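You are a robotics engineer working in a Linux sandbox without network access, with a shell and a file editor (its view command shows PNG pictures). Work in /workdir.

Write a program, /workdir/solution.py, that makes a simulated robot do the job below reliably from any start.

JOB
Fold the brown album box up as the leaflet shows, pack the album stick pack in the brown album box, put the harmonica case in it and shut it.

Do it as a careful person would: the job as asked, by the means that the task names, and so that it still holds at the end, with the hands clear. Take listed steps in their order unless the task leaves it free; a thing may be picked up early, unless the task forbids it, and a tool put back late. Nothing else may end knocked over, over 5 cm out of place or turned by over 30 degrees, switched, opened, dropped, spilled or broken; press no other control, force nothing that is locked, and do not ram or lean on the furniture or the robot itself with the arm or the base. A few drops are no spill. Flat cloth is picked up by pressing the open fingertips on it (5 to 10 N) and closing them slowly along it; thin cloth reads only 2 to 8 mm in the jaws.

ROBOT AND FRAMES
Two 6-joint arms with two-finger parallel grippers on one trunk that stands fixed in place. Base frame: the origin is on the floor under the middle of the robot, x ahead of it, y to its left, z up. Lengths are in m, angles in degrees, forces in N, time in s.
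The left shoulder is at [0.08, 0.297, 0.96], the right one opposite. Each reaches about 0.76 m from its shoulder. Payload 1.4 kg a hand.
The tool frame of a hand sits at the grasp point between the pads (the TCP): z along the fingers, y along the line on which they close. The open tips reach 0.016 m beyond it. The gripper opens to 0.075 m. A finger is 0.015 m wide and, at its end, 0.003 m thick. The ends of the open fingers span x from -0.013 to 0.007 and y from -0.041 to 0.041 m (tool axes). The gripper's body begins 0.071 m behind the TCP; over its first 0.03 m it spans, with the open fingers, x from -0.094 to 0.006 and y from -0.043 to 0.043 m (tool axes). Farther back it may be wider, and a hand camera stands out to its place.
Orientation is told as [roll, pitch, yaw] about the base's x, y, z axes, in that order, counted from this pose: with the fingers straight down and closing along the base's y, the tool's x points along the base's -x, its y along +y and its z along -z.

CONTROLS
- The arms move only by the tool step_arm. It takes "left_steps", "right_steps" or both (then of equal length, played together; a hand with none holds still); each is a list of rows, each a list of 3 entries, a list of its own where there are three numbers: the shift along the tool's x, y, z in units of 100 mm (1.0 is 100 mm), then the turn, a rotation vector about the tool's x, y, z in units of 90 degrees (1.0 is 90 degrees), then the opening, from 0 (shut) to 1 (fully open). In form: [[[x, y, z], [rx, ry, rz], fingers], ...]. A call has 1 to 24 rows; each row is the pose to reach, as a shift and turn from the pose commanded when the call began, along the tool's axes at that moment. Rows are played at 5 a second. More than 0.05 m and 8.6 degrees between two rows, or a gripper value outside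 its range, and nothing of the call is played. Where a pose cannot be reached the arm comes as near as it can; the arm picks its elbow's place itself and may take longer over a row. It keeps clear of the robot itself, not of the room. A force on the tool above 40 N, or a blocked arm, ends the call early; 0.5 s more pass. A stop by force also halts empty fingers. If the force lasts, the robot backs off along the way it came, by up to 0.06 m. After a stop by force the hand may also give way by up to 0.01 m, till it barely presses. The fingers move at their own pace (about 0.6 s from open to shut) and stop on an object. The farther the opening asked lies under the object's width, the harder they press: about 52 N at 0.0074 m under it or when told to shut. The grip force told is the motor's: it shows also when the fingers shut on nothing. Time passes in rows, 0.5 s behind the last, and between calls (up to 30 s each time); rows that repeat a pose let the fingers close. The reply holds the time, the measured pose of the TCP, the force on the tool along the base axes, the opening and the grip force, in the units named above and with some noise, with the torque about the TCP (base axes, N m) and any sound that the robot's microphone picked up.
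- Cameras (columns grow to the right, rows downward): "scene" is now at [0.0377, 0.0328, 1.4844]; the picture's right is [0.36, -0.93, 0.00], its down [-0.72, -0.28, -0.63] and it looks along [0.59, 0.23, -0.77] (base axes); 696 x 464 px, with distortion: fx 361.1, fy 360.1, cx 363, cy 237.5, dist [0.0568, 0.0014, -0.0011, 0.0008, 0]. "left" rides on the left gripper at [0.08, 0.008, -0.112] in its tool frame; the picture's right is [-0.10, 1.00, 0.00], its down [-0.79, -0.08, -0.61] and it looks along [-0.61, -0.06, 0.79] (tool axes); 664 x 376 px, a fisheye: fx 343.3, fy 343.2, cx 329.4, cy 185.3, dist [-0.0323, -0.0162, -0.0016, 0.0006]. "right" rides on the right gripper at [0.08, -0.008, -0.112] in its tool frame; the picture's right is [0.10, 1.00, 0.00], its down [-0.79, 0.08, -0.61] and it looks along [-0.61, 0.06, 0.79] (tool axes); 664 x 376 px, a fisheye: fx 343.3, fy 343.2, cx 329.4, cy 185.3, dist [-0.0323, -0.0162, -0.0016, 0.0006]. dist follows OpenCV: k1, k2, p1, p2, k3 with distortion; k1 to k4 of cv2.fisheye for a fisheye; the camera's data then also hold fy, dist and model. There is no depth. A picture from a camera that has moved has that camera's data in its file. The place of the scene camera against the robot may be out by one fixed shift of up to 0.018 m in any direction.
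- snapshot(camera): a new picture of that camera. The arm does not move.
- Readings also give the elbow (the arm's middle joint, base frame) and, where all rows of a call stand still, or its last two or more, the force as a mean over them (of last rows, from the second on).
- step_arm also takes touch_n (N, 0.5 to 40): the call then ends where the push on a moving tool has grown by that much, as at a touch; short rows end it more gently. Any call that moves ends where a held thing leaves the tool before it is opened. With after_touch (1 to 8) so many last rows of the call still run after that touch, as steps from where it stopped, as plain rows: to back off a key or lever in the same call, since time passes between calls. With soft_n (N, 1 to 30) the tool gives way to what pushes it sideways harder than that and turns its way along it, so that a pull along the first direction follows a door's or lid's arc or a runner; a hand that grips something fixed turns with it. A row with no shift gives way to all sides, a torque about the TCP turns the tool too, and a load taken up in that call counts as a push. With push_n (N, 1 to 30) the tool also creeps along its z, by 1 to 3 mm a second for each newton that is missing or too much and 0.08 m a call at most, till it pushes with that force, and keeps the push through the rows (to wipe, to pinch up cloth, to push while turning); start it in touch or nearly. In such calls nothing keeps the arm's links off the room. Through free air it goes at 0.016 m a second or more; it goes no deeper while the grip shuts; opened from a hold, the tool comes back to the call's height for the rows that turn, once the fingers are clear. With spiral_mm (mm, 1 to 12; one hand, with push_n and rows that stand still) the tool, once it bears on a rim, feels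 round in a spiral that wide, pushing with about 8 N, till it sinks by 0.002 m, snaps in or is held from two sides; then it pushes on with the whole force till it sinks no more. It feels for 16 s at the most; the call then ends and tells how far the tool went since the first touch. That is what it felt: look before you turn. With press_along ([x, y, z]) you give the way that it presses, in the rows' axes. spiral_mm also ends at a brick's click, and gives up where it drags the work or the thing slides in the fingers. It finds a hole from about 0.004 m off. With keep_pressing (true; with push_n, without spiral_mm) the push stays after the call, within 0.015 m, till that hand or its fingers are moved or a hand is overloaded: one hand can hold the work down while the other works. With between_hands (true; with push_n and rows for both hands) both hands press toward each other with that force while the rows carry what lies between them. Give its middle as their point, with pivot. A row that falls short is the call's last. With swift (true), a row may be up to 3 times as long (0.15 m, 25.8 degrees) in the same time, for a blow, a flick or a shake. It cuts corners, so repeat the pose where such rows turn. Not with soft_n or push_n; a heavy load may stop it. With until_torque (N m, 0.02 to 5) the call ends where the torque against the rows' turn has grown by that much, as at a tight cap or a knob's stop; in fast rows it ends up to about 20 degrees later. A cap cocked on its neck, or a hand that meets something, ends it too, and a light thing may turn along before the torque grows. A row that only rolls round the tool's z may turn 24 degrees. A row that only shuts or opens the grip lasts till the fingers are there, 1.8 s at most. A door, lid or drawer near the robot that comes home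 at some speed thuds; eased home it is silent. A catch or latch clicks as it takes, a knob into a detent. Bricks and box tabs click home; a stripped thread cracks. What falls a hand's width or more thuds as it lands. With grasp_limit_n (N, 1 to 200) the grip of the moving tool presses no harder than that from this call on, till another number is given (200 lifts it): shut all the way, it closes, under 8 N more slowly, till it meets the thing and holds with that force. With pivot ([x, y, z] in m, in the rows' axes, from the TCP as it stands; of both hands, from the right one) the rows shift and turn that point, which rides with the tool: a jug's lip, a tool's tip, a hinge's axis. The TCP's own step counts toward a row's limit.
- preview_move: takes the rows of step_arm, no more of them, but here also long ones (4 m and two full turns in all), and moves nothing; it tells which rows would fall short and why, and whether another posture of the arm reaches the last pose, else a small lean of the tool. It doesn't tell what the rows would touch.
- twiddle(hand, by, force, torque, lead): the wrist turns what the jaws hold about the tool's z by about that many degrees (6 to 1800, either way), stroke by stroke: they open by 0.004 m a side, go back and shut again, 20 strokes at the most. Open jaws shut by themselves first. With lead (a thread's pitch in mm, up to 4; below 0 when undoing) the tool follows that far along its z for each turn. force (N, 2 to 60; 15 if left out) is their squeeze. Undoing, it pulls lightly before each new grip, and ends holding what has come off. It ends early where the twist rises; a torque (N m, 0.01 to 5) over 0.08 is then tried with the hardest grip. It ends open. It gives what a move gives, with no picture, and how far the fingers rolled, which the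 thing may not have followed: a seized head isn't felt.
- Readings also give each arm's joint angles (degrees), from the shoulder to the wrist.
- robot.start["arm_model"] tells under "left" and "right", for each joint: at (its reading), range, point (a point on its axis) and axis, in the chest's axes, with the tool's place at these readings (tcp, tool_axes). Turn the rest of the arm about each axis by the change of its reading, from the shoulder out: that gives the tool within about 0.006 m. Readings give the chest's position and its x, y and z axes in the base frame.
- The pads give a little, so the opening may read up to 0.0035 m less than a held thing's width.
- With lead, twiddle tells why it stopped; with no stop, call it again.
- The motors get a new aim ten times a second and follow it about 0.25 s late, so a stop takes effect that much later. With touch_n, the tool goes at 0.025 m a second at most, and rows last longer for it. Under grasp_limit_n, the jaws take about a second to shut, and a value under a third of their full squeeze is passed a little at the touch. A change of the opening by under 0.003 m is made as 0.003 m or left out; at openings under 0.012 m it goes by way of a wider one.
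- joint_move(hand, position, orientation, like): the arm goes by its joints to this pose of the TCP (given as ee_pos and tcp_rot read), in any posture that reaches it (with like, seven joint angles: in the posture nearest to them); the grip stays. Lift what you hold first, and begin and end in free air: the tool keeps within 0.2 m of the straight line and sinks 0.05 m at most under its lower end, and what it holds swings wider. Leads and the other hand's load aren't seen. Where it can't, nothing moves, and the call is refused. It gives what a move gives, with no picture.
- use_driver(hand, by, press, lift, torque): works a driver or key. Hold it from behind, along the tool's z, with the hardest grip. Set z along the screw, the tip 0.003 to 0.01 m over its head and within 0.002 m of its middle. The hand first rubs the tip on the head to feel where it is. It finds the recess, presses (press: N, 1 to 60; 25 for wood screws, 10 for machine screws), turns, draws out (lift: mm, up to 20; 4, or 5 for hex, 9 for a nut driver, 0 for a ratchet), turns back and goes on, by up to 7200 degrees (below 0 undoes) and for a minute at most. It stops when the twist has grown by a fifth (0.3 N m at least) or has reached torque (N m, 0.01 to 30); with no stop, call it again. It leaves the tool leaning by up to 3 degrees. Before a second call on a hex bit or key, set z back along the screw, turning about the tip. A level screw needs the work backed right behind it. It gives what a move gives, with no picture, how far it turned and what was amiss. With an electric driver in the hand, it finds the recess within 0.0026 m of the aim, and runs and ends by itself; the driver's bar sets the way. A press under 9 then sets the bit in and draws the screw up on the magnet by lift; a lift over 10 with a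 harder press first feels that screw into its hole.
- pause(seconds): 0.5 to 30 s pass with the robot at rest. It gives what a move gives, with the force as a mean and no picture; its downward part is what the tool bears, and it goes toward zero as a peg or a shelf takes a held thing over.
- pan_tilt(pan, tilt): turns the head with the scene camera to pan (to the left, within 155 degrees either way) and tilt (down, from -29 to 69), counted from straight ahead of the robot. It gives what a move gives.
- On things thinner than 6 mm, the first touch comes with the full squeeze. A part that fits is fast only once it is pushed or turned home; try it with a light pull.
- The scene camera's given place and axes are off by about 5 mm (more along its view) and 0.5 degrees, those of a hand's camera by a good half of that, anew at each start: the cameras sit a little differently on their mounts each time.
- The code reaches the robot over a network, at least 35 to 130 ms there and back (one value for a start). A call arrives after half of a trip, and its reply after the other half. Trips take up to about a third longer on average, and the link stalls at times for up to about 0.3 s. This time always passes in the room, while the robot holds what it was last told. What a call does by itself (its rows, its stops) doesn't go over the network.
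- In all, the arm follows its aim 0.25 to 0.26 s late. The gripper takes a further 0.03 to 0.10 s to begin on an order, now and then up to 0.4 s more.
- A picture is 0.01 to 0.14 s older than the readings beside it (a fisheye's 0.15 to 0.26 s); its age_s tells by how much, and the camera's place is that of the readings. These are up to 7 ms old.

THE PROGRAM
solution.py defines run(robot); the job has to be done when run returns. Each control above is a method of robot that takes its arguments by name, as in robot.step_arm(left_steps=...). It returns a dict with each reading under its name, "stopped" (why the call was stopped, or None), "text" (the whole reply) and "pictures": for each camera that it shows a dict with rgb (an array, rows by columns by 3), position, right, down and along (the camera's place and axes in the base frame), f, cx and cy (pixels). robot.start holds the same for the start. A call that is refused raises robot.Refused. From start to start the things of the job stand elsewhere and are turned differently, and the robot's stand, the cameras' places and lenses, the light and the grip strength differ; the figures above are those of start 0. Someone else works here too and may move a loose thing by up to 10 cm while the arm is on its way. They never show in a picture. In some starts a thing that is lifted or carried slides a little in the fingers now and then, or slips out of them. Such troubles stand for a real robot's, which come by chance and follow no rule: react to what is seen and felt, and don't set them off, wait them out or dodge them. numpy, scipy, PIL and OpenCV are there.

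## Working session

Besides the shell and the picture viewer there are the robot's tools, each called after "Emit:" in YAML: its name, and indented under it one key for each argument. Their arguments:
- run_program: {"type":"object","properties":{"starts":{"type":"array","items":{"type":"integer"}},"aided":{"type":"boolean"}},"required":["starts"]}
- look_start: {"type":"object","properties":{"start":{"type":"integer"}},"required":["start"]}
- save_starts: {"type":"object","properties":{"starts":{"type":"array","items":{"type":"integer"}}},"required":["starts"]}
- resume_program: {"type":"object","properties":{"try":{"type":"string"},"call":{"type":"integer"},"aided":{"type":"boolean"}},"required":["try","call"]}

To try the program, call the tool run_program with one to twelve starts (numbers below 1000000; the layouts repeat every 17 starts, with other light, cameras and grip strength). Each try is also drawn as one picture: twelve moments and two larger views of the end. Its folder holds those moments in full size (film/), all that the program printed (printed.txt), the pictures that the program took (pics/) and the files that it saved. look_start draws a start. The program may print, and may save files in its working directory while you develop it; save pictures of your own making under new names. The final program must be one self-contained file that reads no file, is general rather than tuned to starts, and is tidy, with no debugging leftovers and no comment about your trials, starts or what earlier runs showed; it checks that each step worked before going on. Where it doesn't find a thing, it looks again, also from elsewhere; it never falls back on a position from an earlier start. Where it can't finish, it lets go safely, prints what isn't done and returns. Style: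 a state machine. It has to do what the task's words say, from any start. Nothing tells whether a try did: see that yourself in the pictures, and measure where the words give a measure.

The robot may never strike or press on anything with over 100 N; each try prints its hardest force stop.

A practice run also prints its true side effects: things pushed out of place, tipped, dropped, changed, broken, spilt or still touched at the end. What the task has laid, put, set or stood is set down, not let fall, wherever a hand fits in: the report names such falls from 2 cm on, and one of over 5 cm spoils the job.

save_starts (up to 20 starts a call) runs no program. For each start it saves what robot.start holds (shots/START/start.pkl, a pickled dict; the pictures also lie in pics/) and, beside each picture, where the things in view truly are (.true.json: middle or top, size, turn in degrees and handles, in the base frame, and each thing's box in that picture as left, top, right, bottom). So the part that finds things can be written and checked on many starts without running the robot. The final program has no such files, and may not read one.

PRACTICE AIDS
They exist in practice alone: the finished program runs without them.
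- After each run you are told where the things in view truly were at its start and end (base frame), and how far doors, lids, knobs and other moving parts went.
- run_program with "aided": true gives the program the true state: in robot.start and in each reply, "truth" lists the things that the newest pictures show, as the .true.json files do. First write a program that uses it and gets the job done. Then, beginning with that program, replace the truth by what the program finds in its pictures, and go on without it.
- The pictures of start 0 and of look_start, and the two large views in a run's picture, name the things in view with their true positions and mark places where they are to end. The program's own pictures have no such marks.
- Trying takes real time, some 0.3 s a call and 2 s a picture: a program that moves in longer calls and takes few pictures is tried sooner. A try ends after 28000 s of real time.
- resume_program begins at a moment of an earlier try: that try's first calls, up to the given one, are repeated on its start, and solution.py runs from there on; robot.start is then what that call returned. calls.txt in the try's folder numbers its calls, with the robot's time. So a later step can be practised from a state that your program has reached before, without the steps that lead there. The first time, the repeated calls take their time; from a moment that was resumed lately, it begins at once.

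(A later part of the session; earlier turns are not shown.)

```bash
cd /workdir/dev; cat src/35_find.py src/40_arm.py
```

```text
# ---------------------------------------------------------------- finding things on the table

class Chart:
    """A square map of the table's plane; columns run along x and rows along y."""

    def __init__(self, middle, half, cell):
        self.middle, self.cell, self.count = np.array(middle[:2], float), cell, int(half / cell)
        self.shape = (2 * self.count + 1,) * 2

    def warp(self, camera, image, falloff=0):
        """The picture laid on the table; far parts count for less by this power of their distance."""
        k = np.arange(-self.count, self.count + 1) * self.cell
        ground = np.dstack([*np.meshgrid(self.middle[0] + k, self.middle[1] + k), np.full(self.shape, TABLE)])
        rays = unit(ground - camera.place)
        pixels = np.where((rays @ camera.axes[2] > 0.1)[..., None], camera.project(ground), -9)
        laid = cv2.remap(image.astype(np.float32), pixels.astype(np.float32), None, cv2.INTER_LINEAR)
        return laid * (abs(rays[..., 2]) ** falloff).astype(np.float32) if falloff else laid

    def fill(self, polygons, ring=0):
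        """Ones within the polygons, and minus ones in a ring of this width round them."""
        mask = np.zeros(self.shape, np.float32)
        for polygon in polygons:
            corners = (np.array(polygon)[:, :2] - self.middle) / self.cell + self.count
            cv2.fillConvexPoly(mask, cv2.convexHull(np.round(corners * 8).astype(np.int32)), 1, shift=3)
        size = 2 * int(ring / self.cell) + 1
        return 2 * mask - cv2.dilate(mask, cv2.getStructuringElement(cv2.MORPH_ELLIPSE, (size, size)))

    def overlay(self, level, stencil, turns):
        """The footing of the stencil's middle at which it agrees best with the map, and how well."""
        best, middle = (-np.inf,), (len(stencil) - 1) / 2
        for turn in turns:
            turned = cv2.warpAffine(stencil, cv2.getRotationMatrix2D((middle, middle), -turn, 1), stencil.shape)
            _, score, _, corner = cv2.minMaxLoc(cv2.matchTemplate(level.astype(np.float32), turned, cv2.TM_CCORR))
            best = max(best, (score, corner, turn))
        place = self.middle + (np.array(best[1]) + middle - self.count) * self.cell
        return Footing(place, best[2]), best[0] / abs(stencil).sum()

    def search(self, level, stencil, span):
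        rough = self.overlay(level, stencil, range(-span, span + 1, 4))[0]
        return self.overlay(level, stencil, rough.turn + np.arange(-3, 3.1))


def shadow(camera, points):
    """Where the rays from the camera through these points meet the table."""
    rays = points - camera.place
    return camera.place + rays * ((TABLE - camera.place[2]) / np.minimum(rays[..., 2:], -0.01))


def rectangle(length, width):
    return np.array([(1, 1, 0), (-1, 1, 0), (-1, -1, 0), (1, -1, 0)]) * (length / 2, width / 2, 0)


class Footing:
    """Where a thing stands on the table and how it is turned."""

    def __init__(self, place, turn):
        self.place, self.turn, self.R = np.array([*place[:2], TABLE]), turn, rot(EZ * turn)

    def world(self, points):
        return self.place + np.asarray(points) @ self.R.T

    def local(self, points):
        return (points - self.place) @ self.R


WORKSPACE = (0.5, 0.15)
TABLE_SIZE = np.array([0.80, 0.935])
LEAFLET = np.array([(x, y, z) for x, z in ((0, 0), (0.134, 0.265), (0.193, 0)) for y in (-0.21, 0.21)])


def find_table_and_leaflet(view, camera, frames):
    """The table is the patch of the colour that surrounds the card; the leaflet's foot is a straight gap in it."""
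    chart, frame = Chart(WORKSPACE, 1.1, 0.005), Chart((0, 0), 0.68, 0.005)
    seen = chart.warp(camera, 1 - view.blind) > 0.99
    brown, light = (chart.warp(camera, image) for image in (view.brown, np.log(view.rgb.sum(2) + 1)))
    card = chart.fill(CARD.slabs(frames), 0.01) != 0
    around = (chart.fill(CARD.slabs(frames), 0.05) != 0) & ~card & seen
    alike = np.minimum((0.016 - abs(brown - np.percentile(brown[around], 35))) / 0.006,
                       (0.45 - abs(light - np.median(light[around]))) / 0.1)
    alike = np.where(card, 1, np.clip(alike, -1, 1) * seen)
    table = chart.search(np.maximum(alike, -0.3), frame.fill([rectangle(*TABLE_SIZE)], 0.05), 90)
    stencil = frame.fill([rectangle(0.12, 0.42) + (0.06, 0, 0)], 0.03)
    stencil[:, frame.count + 6:] = np.maximum(stencil[:, frame.count + 6:], 0) / 3
    on_table = chart.fill([table[0].world(rectangle(*TABLE_SIZE - 0.04))])
    leaflet = chart.search(-alike * on_table, stencil, 100)
    print(table[1], leaflet[1])
    return (table[0], leaflet[0]) if table[1] > 0.15 and leaflet[1] > 0.1 else (None, None)


class Item:
    """A thing to be packed: a block that is told by its colour."""

    DIRECTIONS = np.array([(cos(a), sin(a)) for a in range(0, 360, 12)])

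    def __init__(self, name, size, colour, berth):
        self.name, self.dimensions, self.colour, self.berth = name, np.array(size), np.array(colour), berth
        self.size, self.footing = self.dimensions, None

    def corners(self, footing=None, size=None):
        return (footing or self.footing).world((CUBE + EZ) * (self.size if size is None else size) / 2)

    def find(self, view, camera, table):
        """Fits the block, flat or on edge, to the patch of its colour; tells whether it was there."""
        patch = (view.rgb @ self.colour / (view.rgb.sum(2) + 25) > 0.2) & (view.blind == 0)
        patch = cv2.morphologyEx(patch.astype(np.uint8), cv2.MORPH_CLOSE, np.ones((3, 3), np.uint8))
        cut = cv2.dilate(np.pad(view.blind[2:-2, 2:-2], 2, constant_values=1), np.ones((5, 5), np.uint8))
        fits = []
        for outline in cv2.findContours(patch, cv2.RETR_EXTERNAL, cv2.CHAIN_APPROX_NONE)[0]:
            pixels = outline[:, 0]
            ground = shadow(camera, camera.place + camera.rays(pixels))
            area = cv2.contourArea(cv2.convexHull(ground[:, :2].astype(np.float32))) / self.dimensions[:2].prod()
            if not 0.4 < area < 3.5 or (abs(table.local(ground.mean(0))[:2]) > TABLE_SIZE / 2 + 0.04).any():
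                continue
            extent = ground[:, :2] @ self.DIRECTIONS.T
            whole = cut[tuple(pixels[extent.argmax(0)].T[::-1])] == 0
            if whole.mean() < 0.6:
                continue

            def misfit(x, size):
                edge = shadow(camera, self.corners(Footing(x[:2] / 1000, x[2]), size))[:, :2] @ self.DIRECTIONS.T
                excess = (edge.max(0) - extent.max(0)) * 1000 + bleed
                return np.where(excess > 0, excess * (0.05 + 0.6 * whole), excess)

            bleed = np.linalg.norm(ground.mean(0) - camera.place) / camera.focal[0] * 500
            axis = np.linalg.svd(ground[:, :2] - ground[:, :2].mean(0), full_matrices=False)[2][0]
            for size, handicap in ((self.dimensions, 1), (self.dimensions[[0, 2, 1]], 3)):
                fit = least_squares(misfit, [*ground.mean(0)[:2] * 1000, np.arctan2(axis[1], axis[0]) / RAD],
                                    loss="soft_l1", args=(size,))
                fits.append((abs(fit.fun).mean() * handicap, Footing(fit.x[:2] / 1000, fit.x[2]), size))
        error, footing, size = min(fits, key=lambda fit: fit[0], default=(np.inf, None, None))
        self.error = error
        if error < 5:
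            self.footing, self.size = footing, size
        return error < 5


def packing_list():
    return [Item("album stick pack", (0.085, 0.05, 0.018), (1, -1, 0), -38),
            Item("harmonica case", (0.108, 0.036, 0.023), (-1, 0, 1), 40)]


# ---------------------------------------------------------------- moving the arms

class Pose:
    """A point of the tool at a place, with the tool's axes, its opening and the push that it is to give."""

    def __init__(self, at, R, width, point=TIP, push=(0, 0, 0), twist=(0, 0, 0), aim=None):
        self.at, self.R, self.width, self.point = np.asarray(at, float), R, width, np.asarray(point, float)
        self.push, self.twist = np.asarray(push, float), np.asarray(twist, float)
        self.aim = width if aim is None else aim        # the opening that is asked for

    @property
    def tcp(self):
        return self.at - self.R @ self.point

    def but(self, **changes):
        fields = dict(vars(self), aim=None) if "width" in changes else vars(self)
        return Pose(**{**fields, **changes})

    def towards(self, other, k):
        mixed = {name: value + (getattr(other, name) - value) * k for name, value in vars(self).items()}
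        return Pose(**{**mixed, "R": self.R @ rot(rotvec(self.R.T @ other.R) * k)})


def row_count(a, b):
    """The number of rows that the step from one command to another takes."""
    return int(max(np.linalg.norm(b[0] - a[0]) / 0.047, np.linalg.norm(rotvec(a[1].T @ b[1])) / 8.3)) + 1


def between(a, b, count):
    turn = rotvec(a[1].T @ b[1])
    return [(a[0] + (b[0] - a[0]) * k, a[1] @ rot(turn * k), b[2]) for k in np.arange(1, count + 1) / count]


class Arm:
    """Turns true poses into commands that allow for the soft joints and their friction."""

    def __init__(self, hand, rig):
        self.hand, self.rig = hand, rig
        self.stiction = np.array([0.15, 0.3, 0.35, 0.45, 0.45, 0.3])
        self.command = self.read()
        self.opening = min(FULL_OPEN, self.width)
        self.drift = np.zeros(6)
        self.push, self.twist, self.load = np.zeros(3), np.zeros(3), np.zeros(6)

    def read(self):
        return np.array(self.rig.reply[self.hand + "_ee_pos"]), from_rpy(self.rig.reply[self.hand + "_tcp_rot"])

    @property
    def q(self):
        return inverse(self.hand, *self.read())[0]

    @property
    def width(self):
        return self.rig.reply[self.hand + "_gripper_width"]

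    def friction(self, q, load=0):
        return self.stiction + 0.07 * abs(gravity_torque(self.hand, q) + load) / STIFFNESS

    def strain(self):
        return inverse(self.hand, *self.command)[0] - self.q

    def state(self):
        q = self.q
        lag = np.clip((self.strain() + self.load / STIFFNESS) / self.friction(q, self.load), -1, 1)
        return q, lag, self.load, self.width

    def tool(self):
        return self.rig.belief.true_tool(self.hand, *self.state()[:3])

    def here(self, point=TIP):
        p, R = self.tool()
        return Pose(p + R @ point, R, self.width, point, self.push, self.twist, self.opening)

    def felt(self, point=TIP):
        """The push that the tool gives at this point, from how far the joints trail their commands."""
        q = self.q
        p, R, points, axes = forward(self.hand, q)
        friction = self.friction(q, self.load)
        lever = np.cross(axes, p + R @ point - points) / (STIFFNESS * friction)[:, None]
        return np.linalg.lstsq(lever, self.strain() / friction - self.drift, rcond=None)[0]

    def motor_angles(self, pose):
        """The readings at which the tool truly has this pose, and the load on the joints there."""
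        belief = self.rig.belief
        q = belief.link_angles(self.hand, pose.tcp, pose.R)[0]
        p, R, points, axes = forward(self.hand, q)
        load = -(np.cross(axes, p + R @ pose.point - points) @ pose.push + axes @ pose.twist)
        return q - belief.link_error(self.hand, q, 0, load), load

    def plan(self, way, speed, spin, start=None):
        """Commands, five a second, along straight lines through the poses of `way`."""
        last = start or self.here(way[0].point)
        before, rows = self.motor_angles(last)[0], []
        for goal in way:
            count = max(np.linalg.norm(goal.at - last.at) / speed, np.linalg.norm(rotvec(last.R.T @ goal.R)) / spin,
                        np.linalg.norm(goal.push - last.push) / 25, 0.01)
            count = int(np.ceil(count * 5))
            for k in range(1, count + 1):
                pose = last.towards(goal, k / count)
                q, self.load = self.motor_angles(pose)
                self.drift = np.clip(self.drift + (q - before) / 0.1, -1, 1)
                give = self.drift * (self.friction(q, self.load) + Belief.PLAY) - self.load / STIFFNESS
                row = (*forward(self.hand, q + give)[:2], pose.aim)
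                rows += between(rows[-1], row, row_count(rows[-1], row)) if rows else [row]
                before = q
            last = goal
        self.push, self.twist = last.push, last.twist
        return rows

    def glide(self, *way, speed=0.08, spin=35, dwell=0, start=None, **options):
        rows = self.plan(way, speed, spin, start)
        return self.rig.play({self: rows + rows[-1:] * dwell}, **options)

    def jump(self, pose):
        """A quick move by the joints, through free air."""
        before, q = self.q, self.motor_angles(pose)[0]
        self.drift = np.clip((q - before) / 0.5, -1, 1)
        p, R = forward(self.hand, q + self.drift * self.friction(q))[:2]
        self.rig.call("joint_move", hand=self.hand, position=p.tolist(), orientation=to_rpy(R).tolist())
        self.push, self.twist, self.load = np.zeros(3), np.zeros(3), np.zeros(6)
        self.command = self.read() if self.rig.reply["stopped"] else (p, R)
        if not self.rig.reply["stopped"]:
            excess = np.clip(self.strain() * self.drift - self.friction(q), -0.3, 0.3)
            self.stiction = np.maximum(self.stiction + 0.15 * excess * (abs(q - before) > 3), 0.05)
        return not self.rig.reply["stopped"]


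class Rig:
    """The robot with its latest readings."""

    def __init__(self, robot):
        self.robot, self.reply = robot, robot.start
        self.belief = Belief(robot.start)
        self.arms = {hand: Arm(hand, self) for hand in ROOT}

    def call(self, control, **arguments):
        self.reply = {**self.reply, **getattr(self.robot, control)(**arguments)}
        return self.reply

    def play(self, plans, **options):
        """Sends planned commands; tells whether all of them were played."""
        length = max(len(rows) for rows in plans.values())
        plans = {arm: (rows + rows[-1:] * length)[:length] for arm, rows in plans.items()}
        for _ in range(length // 24 + 12):
            lead = max(row_count(arm.command, rows[0]) for arm, rows in plans.items())
            plans = {arm: between(arm.command, rows[0], lead) + rows[1:] for arm, rows in plans.items()}
            steps = {}
            for arm, rows in plans.items():
                p0, R0 = arm.command
                steps[arm.hand + "_steps"] = [[((p - p0) @ R0 * 10).tolist(), (rotvec(R0.T @ R) / 90).tolist(),
                                               float(np.clip(aim / FULL_OPEN, 0, 1))] for p, R, aim in rows[:24]]
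            reply = self.call("step_arm", **steps, **options)
            stop = reply["stopped"] or ""
            cut_short = stop or "out of reach" in reply["text"]
            for arm, rows in plans.items():
                arm.command, arm.opening = (arm.read() if cut_short else rows[:24][-1][:2]), rows[:24][-1][2]
            if cut_short and "held thing" not in stop:
                return False
            done = int(re.search(r"row (\d+)", stop).group(1)) - 1 if stop else 24
            plans = {arm: rows[done:] for arm, rows in plans.items() if rows[done:]}
            if not plans:
                return True
        return False

    def view(self, name):
        picture = self.call("snapshot", camera=name)["pictures"][name]
        view = View(name, picture, {hand: arm.state() for hand, arm in self.arms.items()})
        self.belief.admit(view)
        return view
```

```bash
cd /workdir/dev; cat dbg.py xp.py f1.py
```

```text
# ---- development helpers
import json, pickle, os, time
np.set_printoptions(precision=1, suppress=True, linewidth=220)
LOG = open('log.txt', 'w') if os.path.exists('solution.py') and not os.path.exists('dev') else None
def P(*a): print(*a, file=LOG, flush=True)
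TN = {'left side':'side L','right side':'side R','left front ear':'front ear L','right front ear':'front ear R','left back ear':'back ear L','right back ear':'back ear R','front wall':'front','wall top':'top','inner wall':'inner','back wall':'back','lid':'lid','lid flap':'flap','left lid wing':'wing L','right lid wing':'wing R'}
def things(tr):
    if not tr: return {}
    tr = tr['things'] if isinstance(tr, dict) else tr
    return {t['name'].replace('brown album box', '').strip() or 'box': t for t in tr}
def short(n): return ''.join(w[0] for w in n.split()) if ' ' in n else n
def tstate(r):
    T = things(r.get('truth'))
    return ' '.join('%s=%.0f' % (short(TN[k]), t['now']) for k, t in sorted(T.items()) if 'now' in t and abs(t['now']) > 0.7) + (' box(%.0f,%.0f,%.0f,z%.0f,t%s)' % (T['box']['centre'][0]*1e3, T['box']['centre'][1]*1e3, T['box']['yaw'], T['box']['centre'][2]*1e3-741, T['box']['tilt']) if 'box' in T else '')
def bstate(b): return ' '.join('%s=%.0f' % (short(k), a) for k, a in b.angles().items() if abs(a) > 0.7) + ' box%s' % b.box
def overlay(b, view, sc=1, x=None):
    im = cv2.resize(view.picture['rgb'][:, :, ::-1], None, fx=sc, fy=sc, interpolation=cv2.INTER_CUBIC)
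    sel, uv, nr, bg = CARD.contours(b.frames(x), b.camera(view, x)[0])
    m = cv2.resize(view.blind.astype(np.uint8), None, fx=sc, fy=sc); cv2.drawContours(im, cv2.findContours(m, cv2.RETR_LIST, cv2.CHAIN_APPROX_NONE)[0], -1, (255, 0, 0), 1)
    for p, k in zip(uv, bg): cv2.circle(im, tuple(np.round(((p+.5)*sc-.5)*16).astype(int)), 12, (0, 0, 255) if k else (0, 255, 0), -1, cv2.LINE_AA, 4)
    return im if view.name == 'scene' else cv2.rotate(im, cv2.ROTATE_180)
_call = Rig.call
def _counted(self, control, **k):
    self.n = getattr(self, 'n', 0) + 1; r = _call(self, control, **k)
    if r['stopped'] and 'held thing' not in r['stopped']: P('  STOP', self.n, control, r['stopped'][:90])
    for l in r['text'].split('\n'):
        if 'out of reach' in l or 'hear' in l:
            P('  TEXT', self.n, l.replace('out of reach, approached as far as the arm can', 'OOR')[:130]); self.bad = getattr(self, 'bad', 0) + ('reach' in l)
            if self.bad > 5: raise SystemExit
    return r
Rig.call = _counted

def ori(az, tilt=0, roll=0, side=0): return rot(EZ*az) @ rot(EX*side) @ rot(-EY*tilt) @ rot(EZ*roll) @ DOWN
def W(b, x, y, z):
    F = b.frames(); return F[1][0] + F[0][0] @ np.array([x, y, z]) / 1000
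def inbox(b, p):
    F = b.frames(); return (p - F[1][0]) @ F[0][0] * 1000
SEEN = {}
def look(rig, name, save=False):
    b = rig.belief; v = rig.view(name); k = SEEN.get(name, 0); SEEN[name] = k + 1
    if name != 'scene' and not SEEN.get(name + 'f') and rig.arms[name].width > 0.074: SEEN[name + 'f'] = b.fit_fingers(v)
    x, cov, share, n = b.fit_card(v, (10, 6, 3, 3) if k == 0 else (8, 4, 3), 44 if k < 3 else 0)
    if share > 0.6: b.x, b.cov = x, cov
    else: P('  look', name, 'share %.2f' % share, n)
    if save: cv2.imwrite('v%03d_%s.png' % (rig.n, name), overlay(b, v))
    return v
def park(rig, h):
    s = np.sign(ROOT[h][1]); rig.arms[h].jump(Pose(ROOT[h] + [0.16, 0.22 * s, 0.03], ori(50 * s), 0.075))
def setup(robot, hands=('left',)):
    rig = Rig(robot); b = rig.belief; T = things(robot.start['truth'])['box']
    b.reset(b.part['box'], [T['centre'][0] * 1e3, T['centre'][1] * 1e3, T['yaw']], [2, 2, 0.7])
    for h in ROOT: rig.arms[h].jump(rig.arms[h].here().but(at=rig.arms[h].here().at + EZ * 0.005))
    for h in hands:
        park(rig, 'left' if h == 'right' else 'right')
        for (x, y, z), tilt, roll, side in (((-10, 30, 150), 10, 0, 0), ((-30, -20, 110), 20, 70, 10), ((-20, 60, 120), 0, -70, -10), ((-10, -40, 90), 30, -20, 0)):
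            t = W(b, x, y, z); t[0] = max(t[0], 0.33); v = t - ROOT[h]; az = np.arctan2(v[1], v[0]) / RAD
            rig.arms[h].jump(Pose(t, ori(az, tilt + (15 if h == 'right' else 0), roll, side), 0.075)); rig.call('pause', seconds=0.5); look(rig, h)
    return rig, b
PIV = {'lid flap': (0, 283.7), 'wall top': (0, -130.6), 'front wall': (0, -81.7), 'back wall': (0, 81.7), 'lid': (0, 130.6), 'left side': (-96.6, 0), 'right side': (96.6, 0)}
def truepose(T):
    ks = [k for k in PIV if k in T and abs(T[k]['pivot'][2] - 0.7415) < 0.0016]
    A = np.array([(0, 0)] + [PIV[k] for k in ks]) @ [1, 1j]; Bq = np.array([T['box']['centre'][:2]] + [T[k]['pivot'][:2] for k in ks]) @ [1e3, 1e3j]
    z = ((Bq - Bq.mean()) * np.conj(A - A.mean())).sum() + 6000 * np.exp(1j * T['box']['yaw'] * RAD); z /= abs(z); c = Bq.mean() - z * A.mean()
    return np.array([c.real, c.imag, np.angle(z) / RAD])
def mirror(rig, box=False):
    """copy the true angles (and the box's place) into the belief"""
    b = rig.belief; T = things(rig.reply.get('truth'))
    for k, t in T.items():
        if 'now' in t: b.reset(b.slot(TN[k]), t['now'], 0.05 if abs(t['now']) < 0.3 else 0.5)
    if box and 'box' in T:
        if not hasattr(rig, 'off'): rig.off = b.box - truepose(T)
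        b.reset(b.part['box'], truepose(T) + rig.off, [1, 1, 0.4])

LENGTH = {"side": 49.2, "wing": 42.2, "flap": 43.3, "inner": 52.3, "front": 49.0, "back": 48.9}
WIDE = 75.0
PRESS = 17


class Straddle:
    """A hand set across a crease; places are (out, up) in mm from the middle of the crease."""

    def __init__(self, frames, crease, along, flip, lean, afloat=False):
        parent, point, out, _ = PANELS[crease]
        self.out = frames[0][0] @ (*out, 0)
        self.axis = np.cross(self.out, EZ)
        self.origin = frames[1][0] + (frames[0][0] @ (*point, THICK / 2) + self.axis * along) / 1000
        if afloat:
            R, offset = (part[NAMES.index(parent)] for part in frames)
            self.origin = offset + R @ ((*point, THICK / 2) + self.axis @ frames[0][0] * along) / 1000
            self.slope = np.arcsin((R @ (*out, 0))[2]) / RAD
        self.length, self.flip = LENGTH[crease.split()[0]], flip
        self.upright = rot(self.out * lean) @ np.array([-flip * self.axis, flip * self.out, -EZ]).T
        self.corner = -0.0055 * np.sign(self.upright[2, 0].round(2))

    def edge(self, angle):
        """The lower corner of the panel's free edge."""
        return np.array([self.length * cos(angle) + 1.5 * sin(angle), self.length * sin(angle) - 1.5 * cos(angle)])

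    def pose(self, place, aside, tilt, gap, press=0, inward=0, twist=0, squeeze=0):
        """The point of the fingers' end that lies `aside` mm outward of their middle is at `place`."""
        return Pose(self.origin + (self.out * place[0] + EZ * place[1]) / 1000, rot(self.axis * tilt) @ self.upright,
                    gap / 1000, (self.corner, self.flip * aside / 1000, TIP_Z), -EZ * press - self.out * inward,
                    -self.axis * twist, max(gap - squeeze, 0) / 1000)

    def heel(self, depth, tilt, gap, up=0, **loads):
        """The inner finger stands `depth` mm inside the crease."""
        return self.pose((-depth - 3, 1.5 + up), -gap / 2 - 3, tilt, gap, **loads)

    def toe(self, place, tilt, gap, **loads):
        """The outer fingertip is at `place`."""
        return self.pose(place, gap / 2, tilt, gap, **loads)

    def depth(self, angle):
        """How far inside the crease the inner finger can stand with the outer one clear of the edge."""
        return min(WIDE - self.edge(angle)[0] - 7, self.length + 6)

    def measure(self, at):
        return np.array([(at - self.origin) @ self.out, (at - self.origin)[2]]) * 1000


def stand(arm, grip, angle):
    """Sets the open hand down across the crease; gives where the inner finger stands and the pose."""
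    depth = grip.depth(angle)
    arm.glide(grip.heel(depth, -2.3, WIDE, 8))
    pose = grip.heel(depth, -2.3, WIDE, press=3, twist=0.12)
    arm.glide(pose, speed=0.02)
    depth = -grip.measure(arm.here(pose.point).at)[0] - 3
    return depth, grip.heel(depth, -2.3, WIDE, press=3, twist=0.12)


def lift(arm, grip, angle, top):
    reach = grip.edge(angle)[0]
    arm.glide(grip.toe((reach + 7, 8 + grip.edge(angle)[1]), -4.5, WIDE), grip.toe((reach + 7, 5), -4.5, WIDE))
    arm.glide(grip.toe((reach + 7, -1.5), -4.5, WIDE, press=2.5), grip.toe((reach - 2, -1.5), -4.5, WIDE, press=2, inward=1), speed=0.02); rep('  nudged')
    now = grip.measure(arm.here(grip.toe((0, 0), 0, WIDE).point).at)[0]
    grip.origin = grip.origin + grip.out * min(0, now - reach) / 1000
    depth = WIDE - max(now, reach)
    last = grip.heel(depth, -3.5, WIDE, press=3, twist=0.12)
    angles = np.arange(angle, 100.0)
    x, z = grip.edge(angles) + [[depth + 3], [-1.5]]
    overlap = max(0.0, z[0] + 3)
    spans = np.sqrt(x * x + z * z - overlap ** 2)
    tilts = (np.arctan2(z, x) - np.arctan2(overlap, spans)) / RAD
    way = [grip.heel(depth, -2.3, WIDE, press=20, twist=0.2),
           grip.heel(depth, -2.3, spans[0] - 3, press=20, twist=0.2, inward=4, squeeze=15)]
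    arm.glide(*way, dwell=4, start=last, grasp_limit_n=17); rep('  squeezed')
    slack = arm.width * 1000 - (spans[0] - 3)
    rise = [grip.heel(depth, t, np.interp(t, tilts[:tilts.argmax()], spans[:tilts.argmax()]) - 3 + slack, press=21, inward=3, squeeze=3 + (t + 2.3) / 8)
            for t in np.linspace(-2.3, top, 5)[1:]]
    arm.glide(*rise, start=way[-1], spin=45, grasp_limit_n=200); rep('  tilted')
    loose = grip.heel(depth, top, WIDE, press=6)
    arm.glide(loose, dwell=2, start=rise[-1])
    arm.glide(grip.heel(depth, 0, WIDE, press=1), grip.heel(depth, 0, WIDE, 35), start=loose)


def scoop(arm, grip, angle, top):
    reach, height = grip.edge(angle)
    bite, middle = height, 0.62 * grip.length * cos(angle)
    gap = 2 * (reach + 7 - middle)
    arm.glide(grip.pose((middle, 35), 0, -3, gap), grip.pose((middle, 10), 0, -3, gap))
    last = grip.pose((middle, 1), 0, -3, gap, press=4)
    arm.glide(last, speed=0.02); rep('  down')
    last = grip.pose((middle, 1), 0, -3, gap / 2, press=4, squeeze=WIDE)
    arm.glide(last, start=last, dwell=7, grasp_limit_n=20); rep('  shut')
    way = []
    for a in np.linspace(angle + 12, 90, 9):
        x, z = grip.edge(a)
        way.append(grip.toe((x, z - bite), 0, bite * cos(a) / sin(a) + 3 / sin(a), press=3, squeeze=10))
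    arm.glide(*way, start=last, speed=0.025, grasp_limit_n=200); last = way[-1]; rep('  scooped')
    r = grip.length - bite
    way = [grip.pose((-r * sin(t), r * cos(t)), 0, t, 3, press=2, squeeze=3) for t in (0, top / 2, top)]
    arm.glide(*way, start=last); rep('  tilted')
    back = [grip.pose((-r * sin(t), r * cos(t)), 0, t, 3, squeeze=3) for t in (top / 2, 0)]
    arm.glide(*back, grip.pose((10, r + 3), 0, 0, 45), grip.pose((14, 62), 0, 0, 55), start=way[-1], speed=0.04)


def iron(arm, grip, angle, top, goal):
    depth, last = stand(arm, grip, angle)
    foot = np.array([-depth - 3, 1.5])
    if depth * cos(top) < grip.length:
        goal = min(goal, 88 + top + np.arcsin(depth * cos(top) / grip.length) / RAD)
    way = [grip.heel(depth, -2.3, WIDE, press=PRESS), grip.heel(depth, -2.3, depth + grip.edge(angle)[0] + 3, press=PRESS)]
    for a in np.append(np.arange(angle, goal - 2, 4), goal):
        tilt = np.clip(max((a - angle) * 0.4, (a - 65) * 0.65) - 1, 0, top)
        x, z = grip.edge(a) - foot
        span = x * cos(tilt) + z * sin(tilt)
        if a > 90 + tilt:
            x, z = grip.edge(a) * (1 - 9 / grip.length) - foot
            tilt = min(tilt, np.arctan2(z, x) / RAD)
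            span = ((depth + 3) * sin(a) + 1.5 * cos(a) + 1.5) / sin(a - tilt)
        way.append(grip.heel(depth, tilt, span - 3, press=PRESS, squeeze=1))
    arm.glide(*way[:2], start=last, grasp_limit_n=8); rep('  stand')
    for k in range(2, len(way), 8):
        arm.glide(*way[k:k + 8], start=way[k - 1]); rep('  iron %.0f w %.0f' % (angle + 4 * (min(k + 8, len(way)) - 3), way[min(k + 7, len(way) - 1)].width * 1e3))
    arm.rig.call('pause', seconds=6); rep('  kept d %.0f goal %.0f' % (depth, goal))
    away = [grip.heel(depth, tilt, span - 3 + (WIDE - span + 3) * k / 4, press=10) for k in range(1, 5)]
    arm.glide(*away, grip.heel(depth, 0, WIDE, press=2), grip.heel(depth, 0, WIDE, 60), start=way[-1], grasp_limit_n=200)


class Ear:
    """A hand that takes an ear from above and swings it about its upright crease."""

    def __init__(self, frames, crease, flip):
        parent, point, out, _ = PANELS[crease]
        R, offset = (part[NAMES.index(parent)] for part in frames)
        self.out = R @ (*out, 0)
        self.axis = np.cross(self.out, R[:, 2])
        self.up = self.axis * np.sign(self.axis[2])
        self.origin = offset + R @ (np.sign(point[0]) * 127, point[1], THICK / 2) / 1000
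        self.flip = flip

    def pose(self, angle, gap, up=0, turn=None, squeeze=0, press=0):
        out = rot(self.axis * angle) @ self.out
        x = rot(self.axis * (angle if turn is None else turn)) @ self.out * self.flip
        R = np.array([x, np.cross(-self.up, x), -self.up]).T
        return Pose(self.origin + (out * (40 + 5 * self.flip) + self.up * up) / 1000, R, gap / 1000, push=-EZ * press,
                    aim=max(gap - squeeze, 0) / 1000)


def swing(arm, ear, angle, first, goal, hold=5, press=3):
    arm.glide(ear.pose(angle, 45, 40, first), ear.pose(angle, 45, 0, first), dwell=1)
    held = ear.pose(first, 3, squeeze=3)
    arm.glide(ear.pose((angle + first) / 2, 20, 0, first), held, dwell=2, speed=0.03, grasp_limit_n=200); rep('  held')
    way = [ear.pose(a, 3, squeeze=3, press=press) for a in np.linspace(first, goal, 12)]
    arm.glide(*way, start=held, spin=42); rep('  swung')
    arm.rig.call('pause', seconds=hold); rep('  kept')
    rest = goal * 0.57
    arm.glide(*[ear.pose(a, 3, squeeze=3, press=press) for a in np.linspace(goal, max(rest, first), 5)], start=way[-1], spin=42)
    arm.glide(ear.pose(rest, 30, 0, max(rest, first)), ear.pose(rest, 30, 0, max(rest, first)), ear.pose(rest, 30, 50, max(rest, first)))


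def polar(r, a):
    return r * np.array([cos(a), sin(a)])


def lip_point(front, lip, s):
    """A point of the inner wall, s mm from its crease, with the front wall and itself at these slopes."""
    return polar(48.9, front) + polar(6.5, front + 0.25 * (lip - front)) + polar(s, lip)


def track(arm, way, along, start=None, limit=0.02, **options):
    """Follows the poses one by one and makes up for how far the tool trails in one direction."""
    for pose in way:
        last = pose.but(at=pose.at + along * arm.lead)
        arm.glide(last, start=start, **options)
        arm.lead = np.clip(arm.lead + 0.8 * (pose.at - arm.here(pose.point).at) @ along, -limit, limit)
        start = last
        rep('   lead %.0f' % (arm.lead * 1e3))
    return last


class Wall:
    """A hand that holds a side wall from above and pitches the box about its front or back crease."""

    def __init__(self, frames, side, y, flip, lean):
        self.R, self.origin = frames[0][0], frames[1][0]
        self.point = np.array([side * HALF_X, y, 30.0])
        self.axes = rot(-EX * lean) @ np.array([-flip * EY, -flip * EX, -EZ]).T

    def pose(self, pitch, gap=3, back=0, press=0, squeeze=3):
        hinge, turn = np.array([0, -np.sign(pitch) * HALF_Y, THICK / 2]), rot(EX * pitch)
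        at = hinge + turn @ (self.point + EZ * back - hinge)
        return Pose(self.origin + self.R @ at / 1000, self.R @ turn @ self.axes, gap / 1000, push=-EZ * press,
                    aim=max(gap - squeeze, 0) / 1000)


def seize(arm, wall):
    arm.glide(wall.pose(0, 45, 45), wall.pose(0, 45), dwell=1)
    arm.glide(wall.pose(0), dwell=4, grasp_limit_n=200); rep('  seized')


def rock(arm, wall, pitch):
    way = [wall.pose(p, press=2) for p in np.linspace(0, pitch, 9)]
    arm.glide(*way, spin=25); rep('  pitched')
    arm.rig.view('scene')
    arm.rig.call('pause', seconds=5); rep('  kept')
    arm.glide(*way[::-1], wall.pose(0, press=8), start=way[-1], spin=25); rep('  level')


def sweep(arm, grip, holder, wall, pitch=30):
    def tip(place, tilt, gap=0, **k): return grip.pose(place, -gap / 2 - 1.5, tilt, gap, **k)
    def touch(f, l, s): return lip_point(f, l, s) + polar(3, l - 90)
    def hinge(p): return polar(2 * HALF_Y, p) - (2 * HALF_Y, 0)
    def astride(place, tilt, **k):
        return tip(place, tilt, max(9.5, (6 - place[0]) / cos(tilt) - 1.5), **k)
    pitches, taken = np.linspace(0, pitch, 6), holder.here().at
    holder.glide(*[wall.pose(-p, press=1) for p in pitches], spin=25); rep('  nose up')
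    start = polar(107, pitch - 2) - polar(30, 65) + hinge(pitch)
    arm.glide(tip(start + (45, 50), -35), tip(start + (16, 0), -35)); rep('  behind')
    arm.lead = 0
    middle = touch(65, 70, 28) + hinge(pitch)
    way = [tip((start + middle) / 2 + (5, 5), -35, inward=0.2), tip(middle, -30, inward=0.4), tip(touch(78, 86, 30) + hinge(pitch), -20, inward=0.7)]
    last = track(arm, way, grip.out, speed=0.04, limit=0.012)
    plans = {arm: [], holder: []}; held = wall.pose(-pitch, press=1)
    for p in np.linspace(pitch, 0, 16)[1:]:
        goals = tip(touch(78, 86, 30) + hinge(p) + (arm.lead * 1000, 0), -20, inward=1 - p / 100), wall.pose(-p, press=1)
        for a, goal, before in zip((arm, holder), goals, (last, held)):
            command = a.command
            if plans[a]: a.command = plans[a][-1][:2]
            plans[a] += a.plan([goal], 1, 100, before)
            a.command = command
        last, held = goals
    arm.rig.play(plans); holder.glide(wall.pose(0, press=14), start=held); rep('  level')
    grip.origin = grip.origin + (holder.here().at - taken) * (1, 1, 0)
    force, before = 1.5, 0
    for _ in range(30):
        place = grip.measure(arm.here(tip((0, 0), 0, arm.width * 1000).point).at)
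        slope = np.arctan2(place[1] - 49, place[0] + (3 if place[1] > 49 else 6.5)) / RAD % 360 + 4
        rep('  slope %.0f force %.1f' % (slope, force))
        if slope > 238:
            break
        force = np.clip(force + (1.5 if slope - before < 9 else -0.7), 2, 9)
        before, l = slope, min(slope + 20, 262)
        place = polar(6.5, min(l, 180)) + (0, 49) + polar(np.interp(l, (150, 200), (30, 36)), l) + polar(3, l - 90)
        push = dict(inward=force * sin(l - 15), press=-force * cos(l - 15))
        tilt = np.interp(l, (160, 210), (-15, 0))
        pose = tip(place, tilt, np.interp(l, (130, 175), (0, 62)), **push)
        arm.glide(pose, start=last, speed=0.04)
        last = pose
    save(arm.rig, 'hooked')
    height = min(place[1], 16)
    wide = grip.measure(arm.here(tip((0, 0), 0, arm.width * 1000).point).at)[0]
    arm.glide(tip((wide, height), 0, 1.5 - wide, press=5, inward=-3), grip.pose((-3.2, 14), 0, 0, 9.5, squeeze=9.5, press=5), dwell=5, start=last, speed=0.03); rep('  squeezed')
    P(arm.rig.reply['text'])
    arm.glide(grip.pose((-6, 16), 0, 0, 36), dwell=3); rep('  opened')
    arm.glide(grip.pose((-6, 130), 0, 0, 36))


def scoop2(arm, grip, angle, first, top):
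    """Gets the outer finger under the raised edge, closes on the panel and turns it up."""
    height = (grip.origin[2] - TABLE) * 1000 - 1.5
    bite = min((grip.length + 4) * sin(angle - first), (height + grip.edge(angle)[1] - 0.5) / cos(first))

    def pose(a, tilt, spare=0, up=0, **loads):
        sunk = np.clip(grip.edge(a)[1] - grip.edge(angle)[1], 0, height) - np.interp(a, (65, 100), (0, height + 5))
        lean = np.array([-sin(tilt), cos(tilt)])
        gap = (bite * cos(a - tilt) + 3) / sin(a - tilt)
        return grip.toe(grip.edge(a) - (0, sunk) + lean * (up - bite) + (spare, 0), tilt, gap + spare, **loads)

    arm.glide(pose(angle, first, 8, 40), pose(angle, first, 8, 8))
    arm.glide(pose(angle, first, 8), speed=0.03); rep('  down')
    last = pose(angle, first, 0)
    arm.glide(last, speed=0.02, grasp_limit_n=200); rep('  touch')
    for part in np.split(np.linspace(angle, 90 + top, 25)[1:], 4):
        way = [pose(a, max(first, a - 90), squeeze=3) for a in part]
        arm.glide(*way, start=last, speed=0.03); last = way[-1]; rep('  scooped %.0f' % part[-1])
    rest = 0.52 * (90 + top)
    back = [pose(a, max(first, a - 90), squeeze=3).but(at=last.at) for a in (90 + top,)]
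    r = grip.length - bite
    back = [grip.pose((-r * sin(t), r * cos(t) + 5), 0, t, 3, squeeze=3) for t in (top / 2, 0, first / 2)]
    arm.glide(*back, grip.toe((grip.edge(rest)[0] + 8, 28), first / 2, 45), grip.toe((grip.edge(rest)[0] + 12, 62), 0, 55), start=last, speed=0.04)
```

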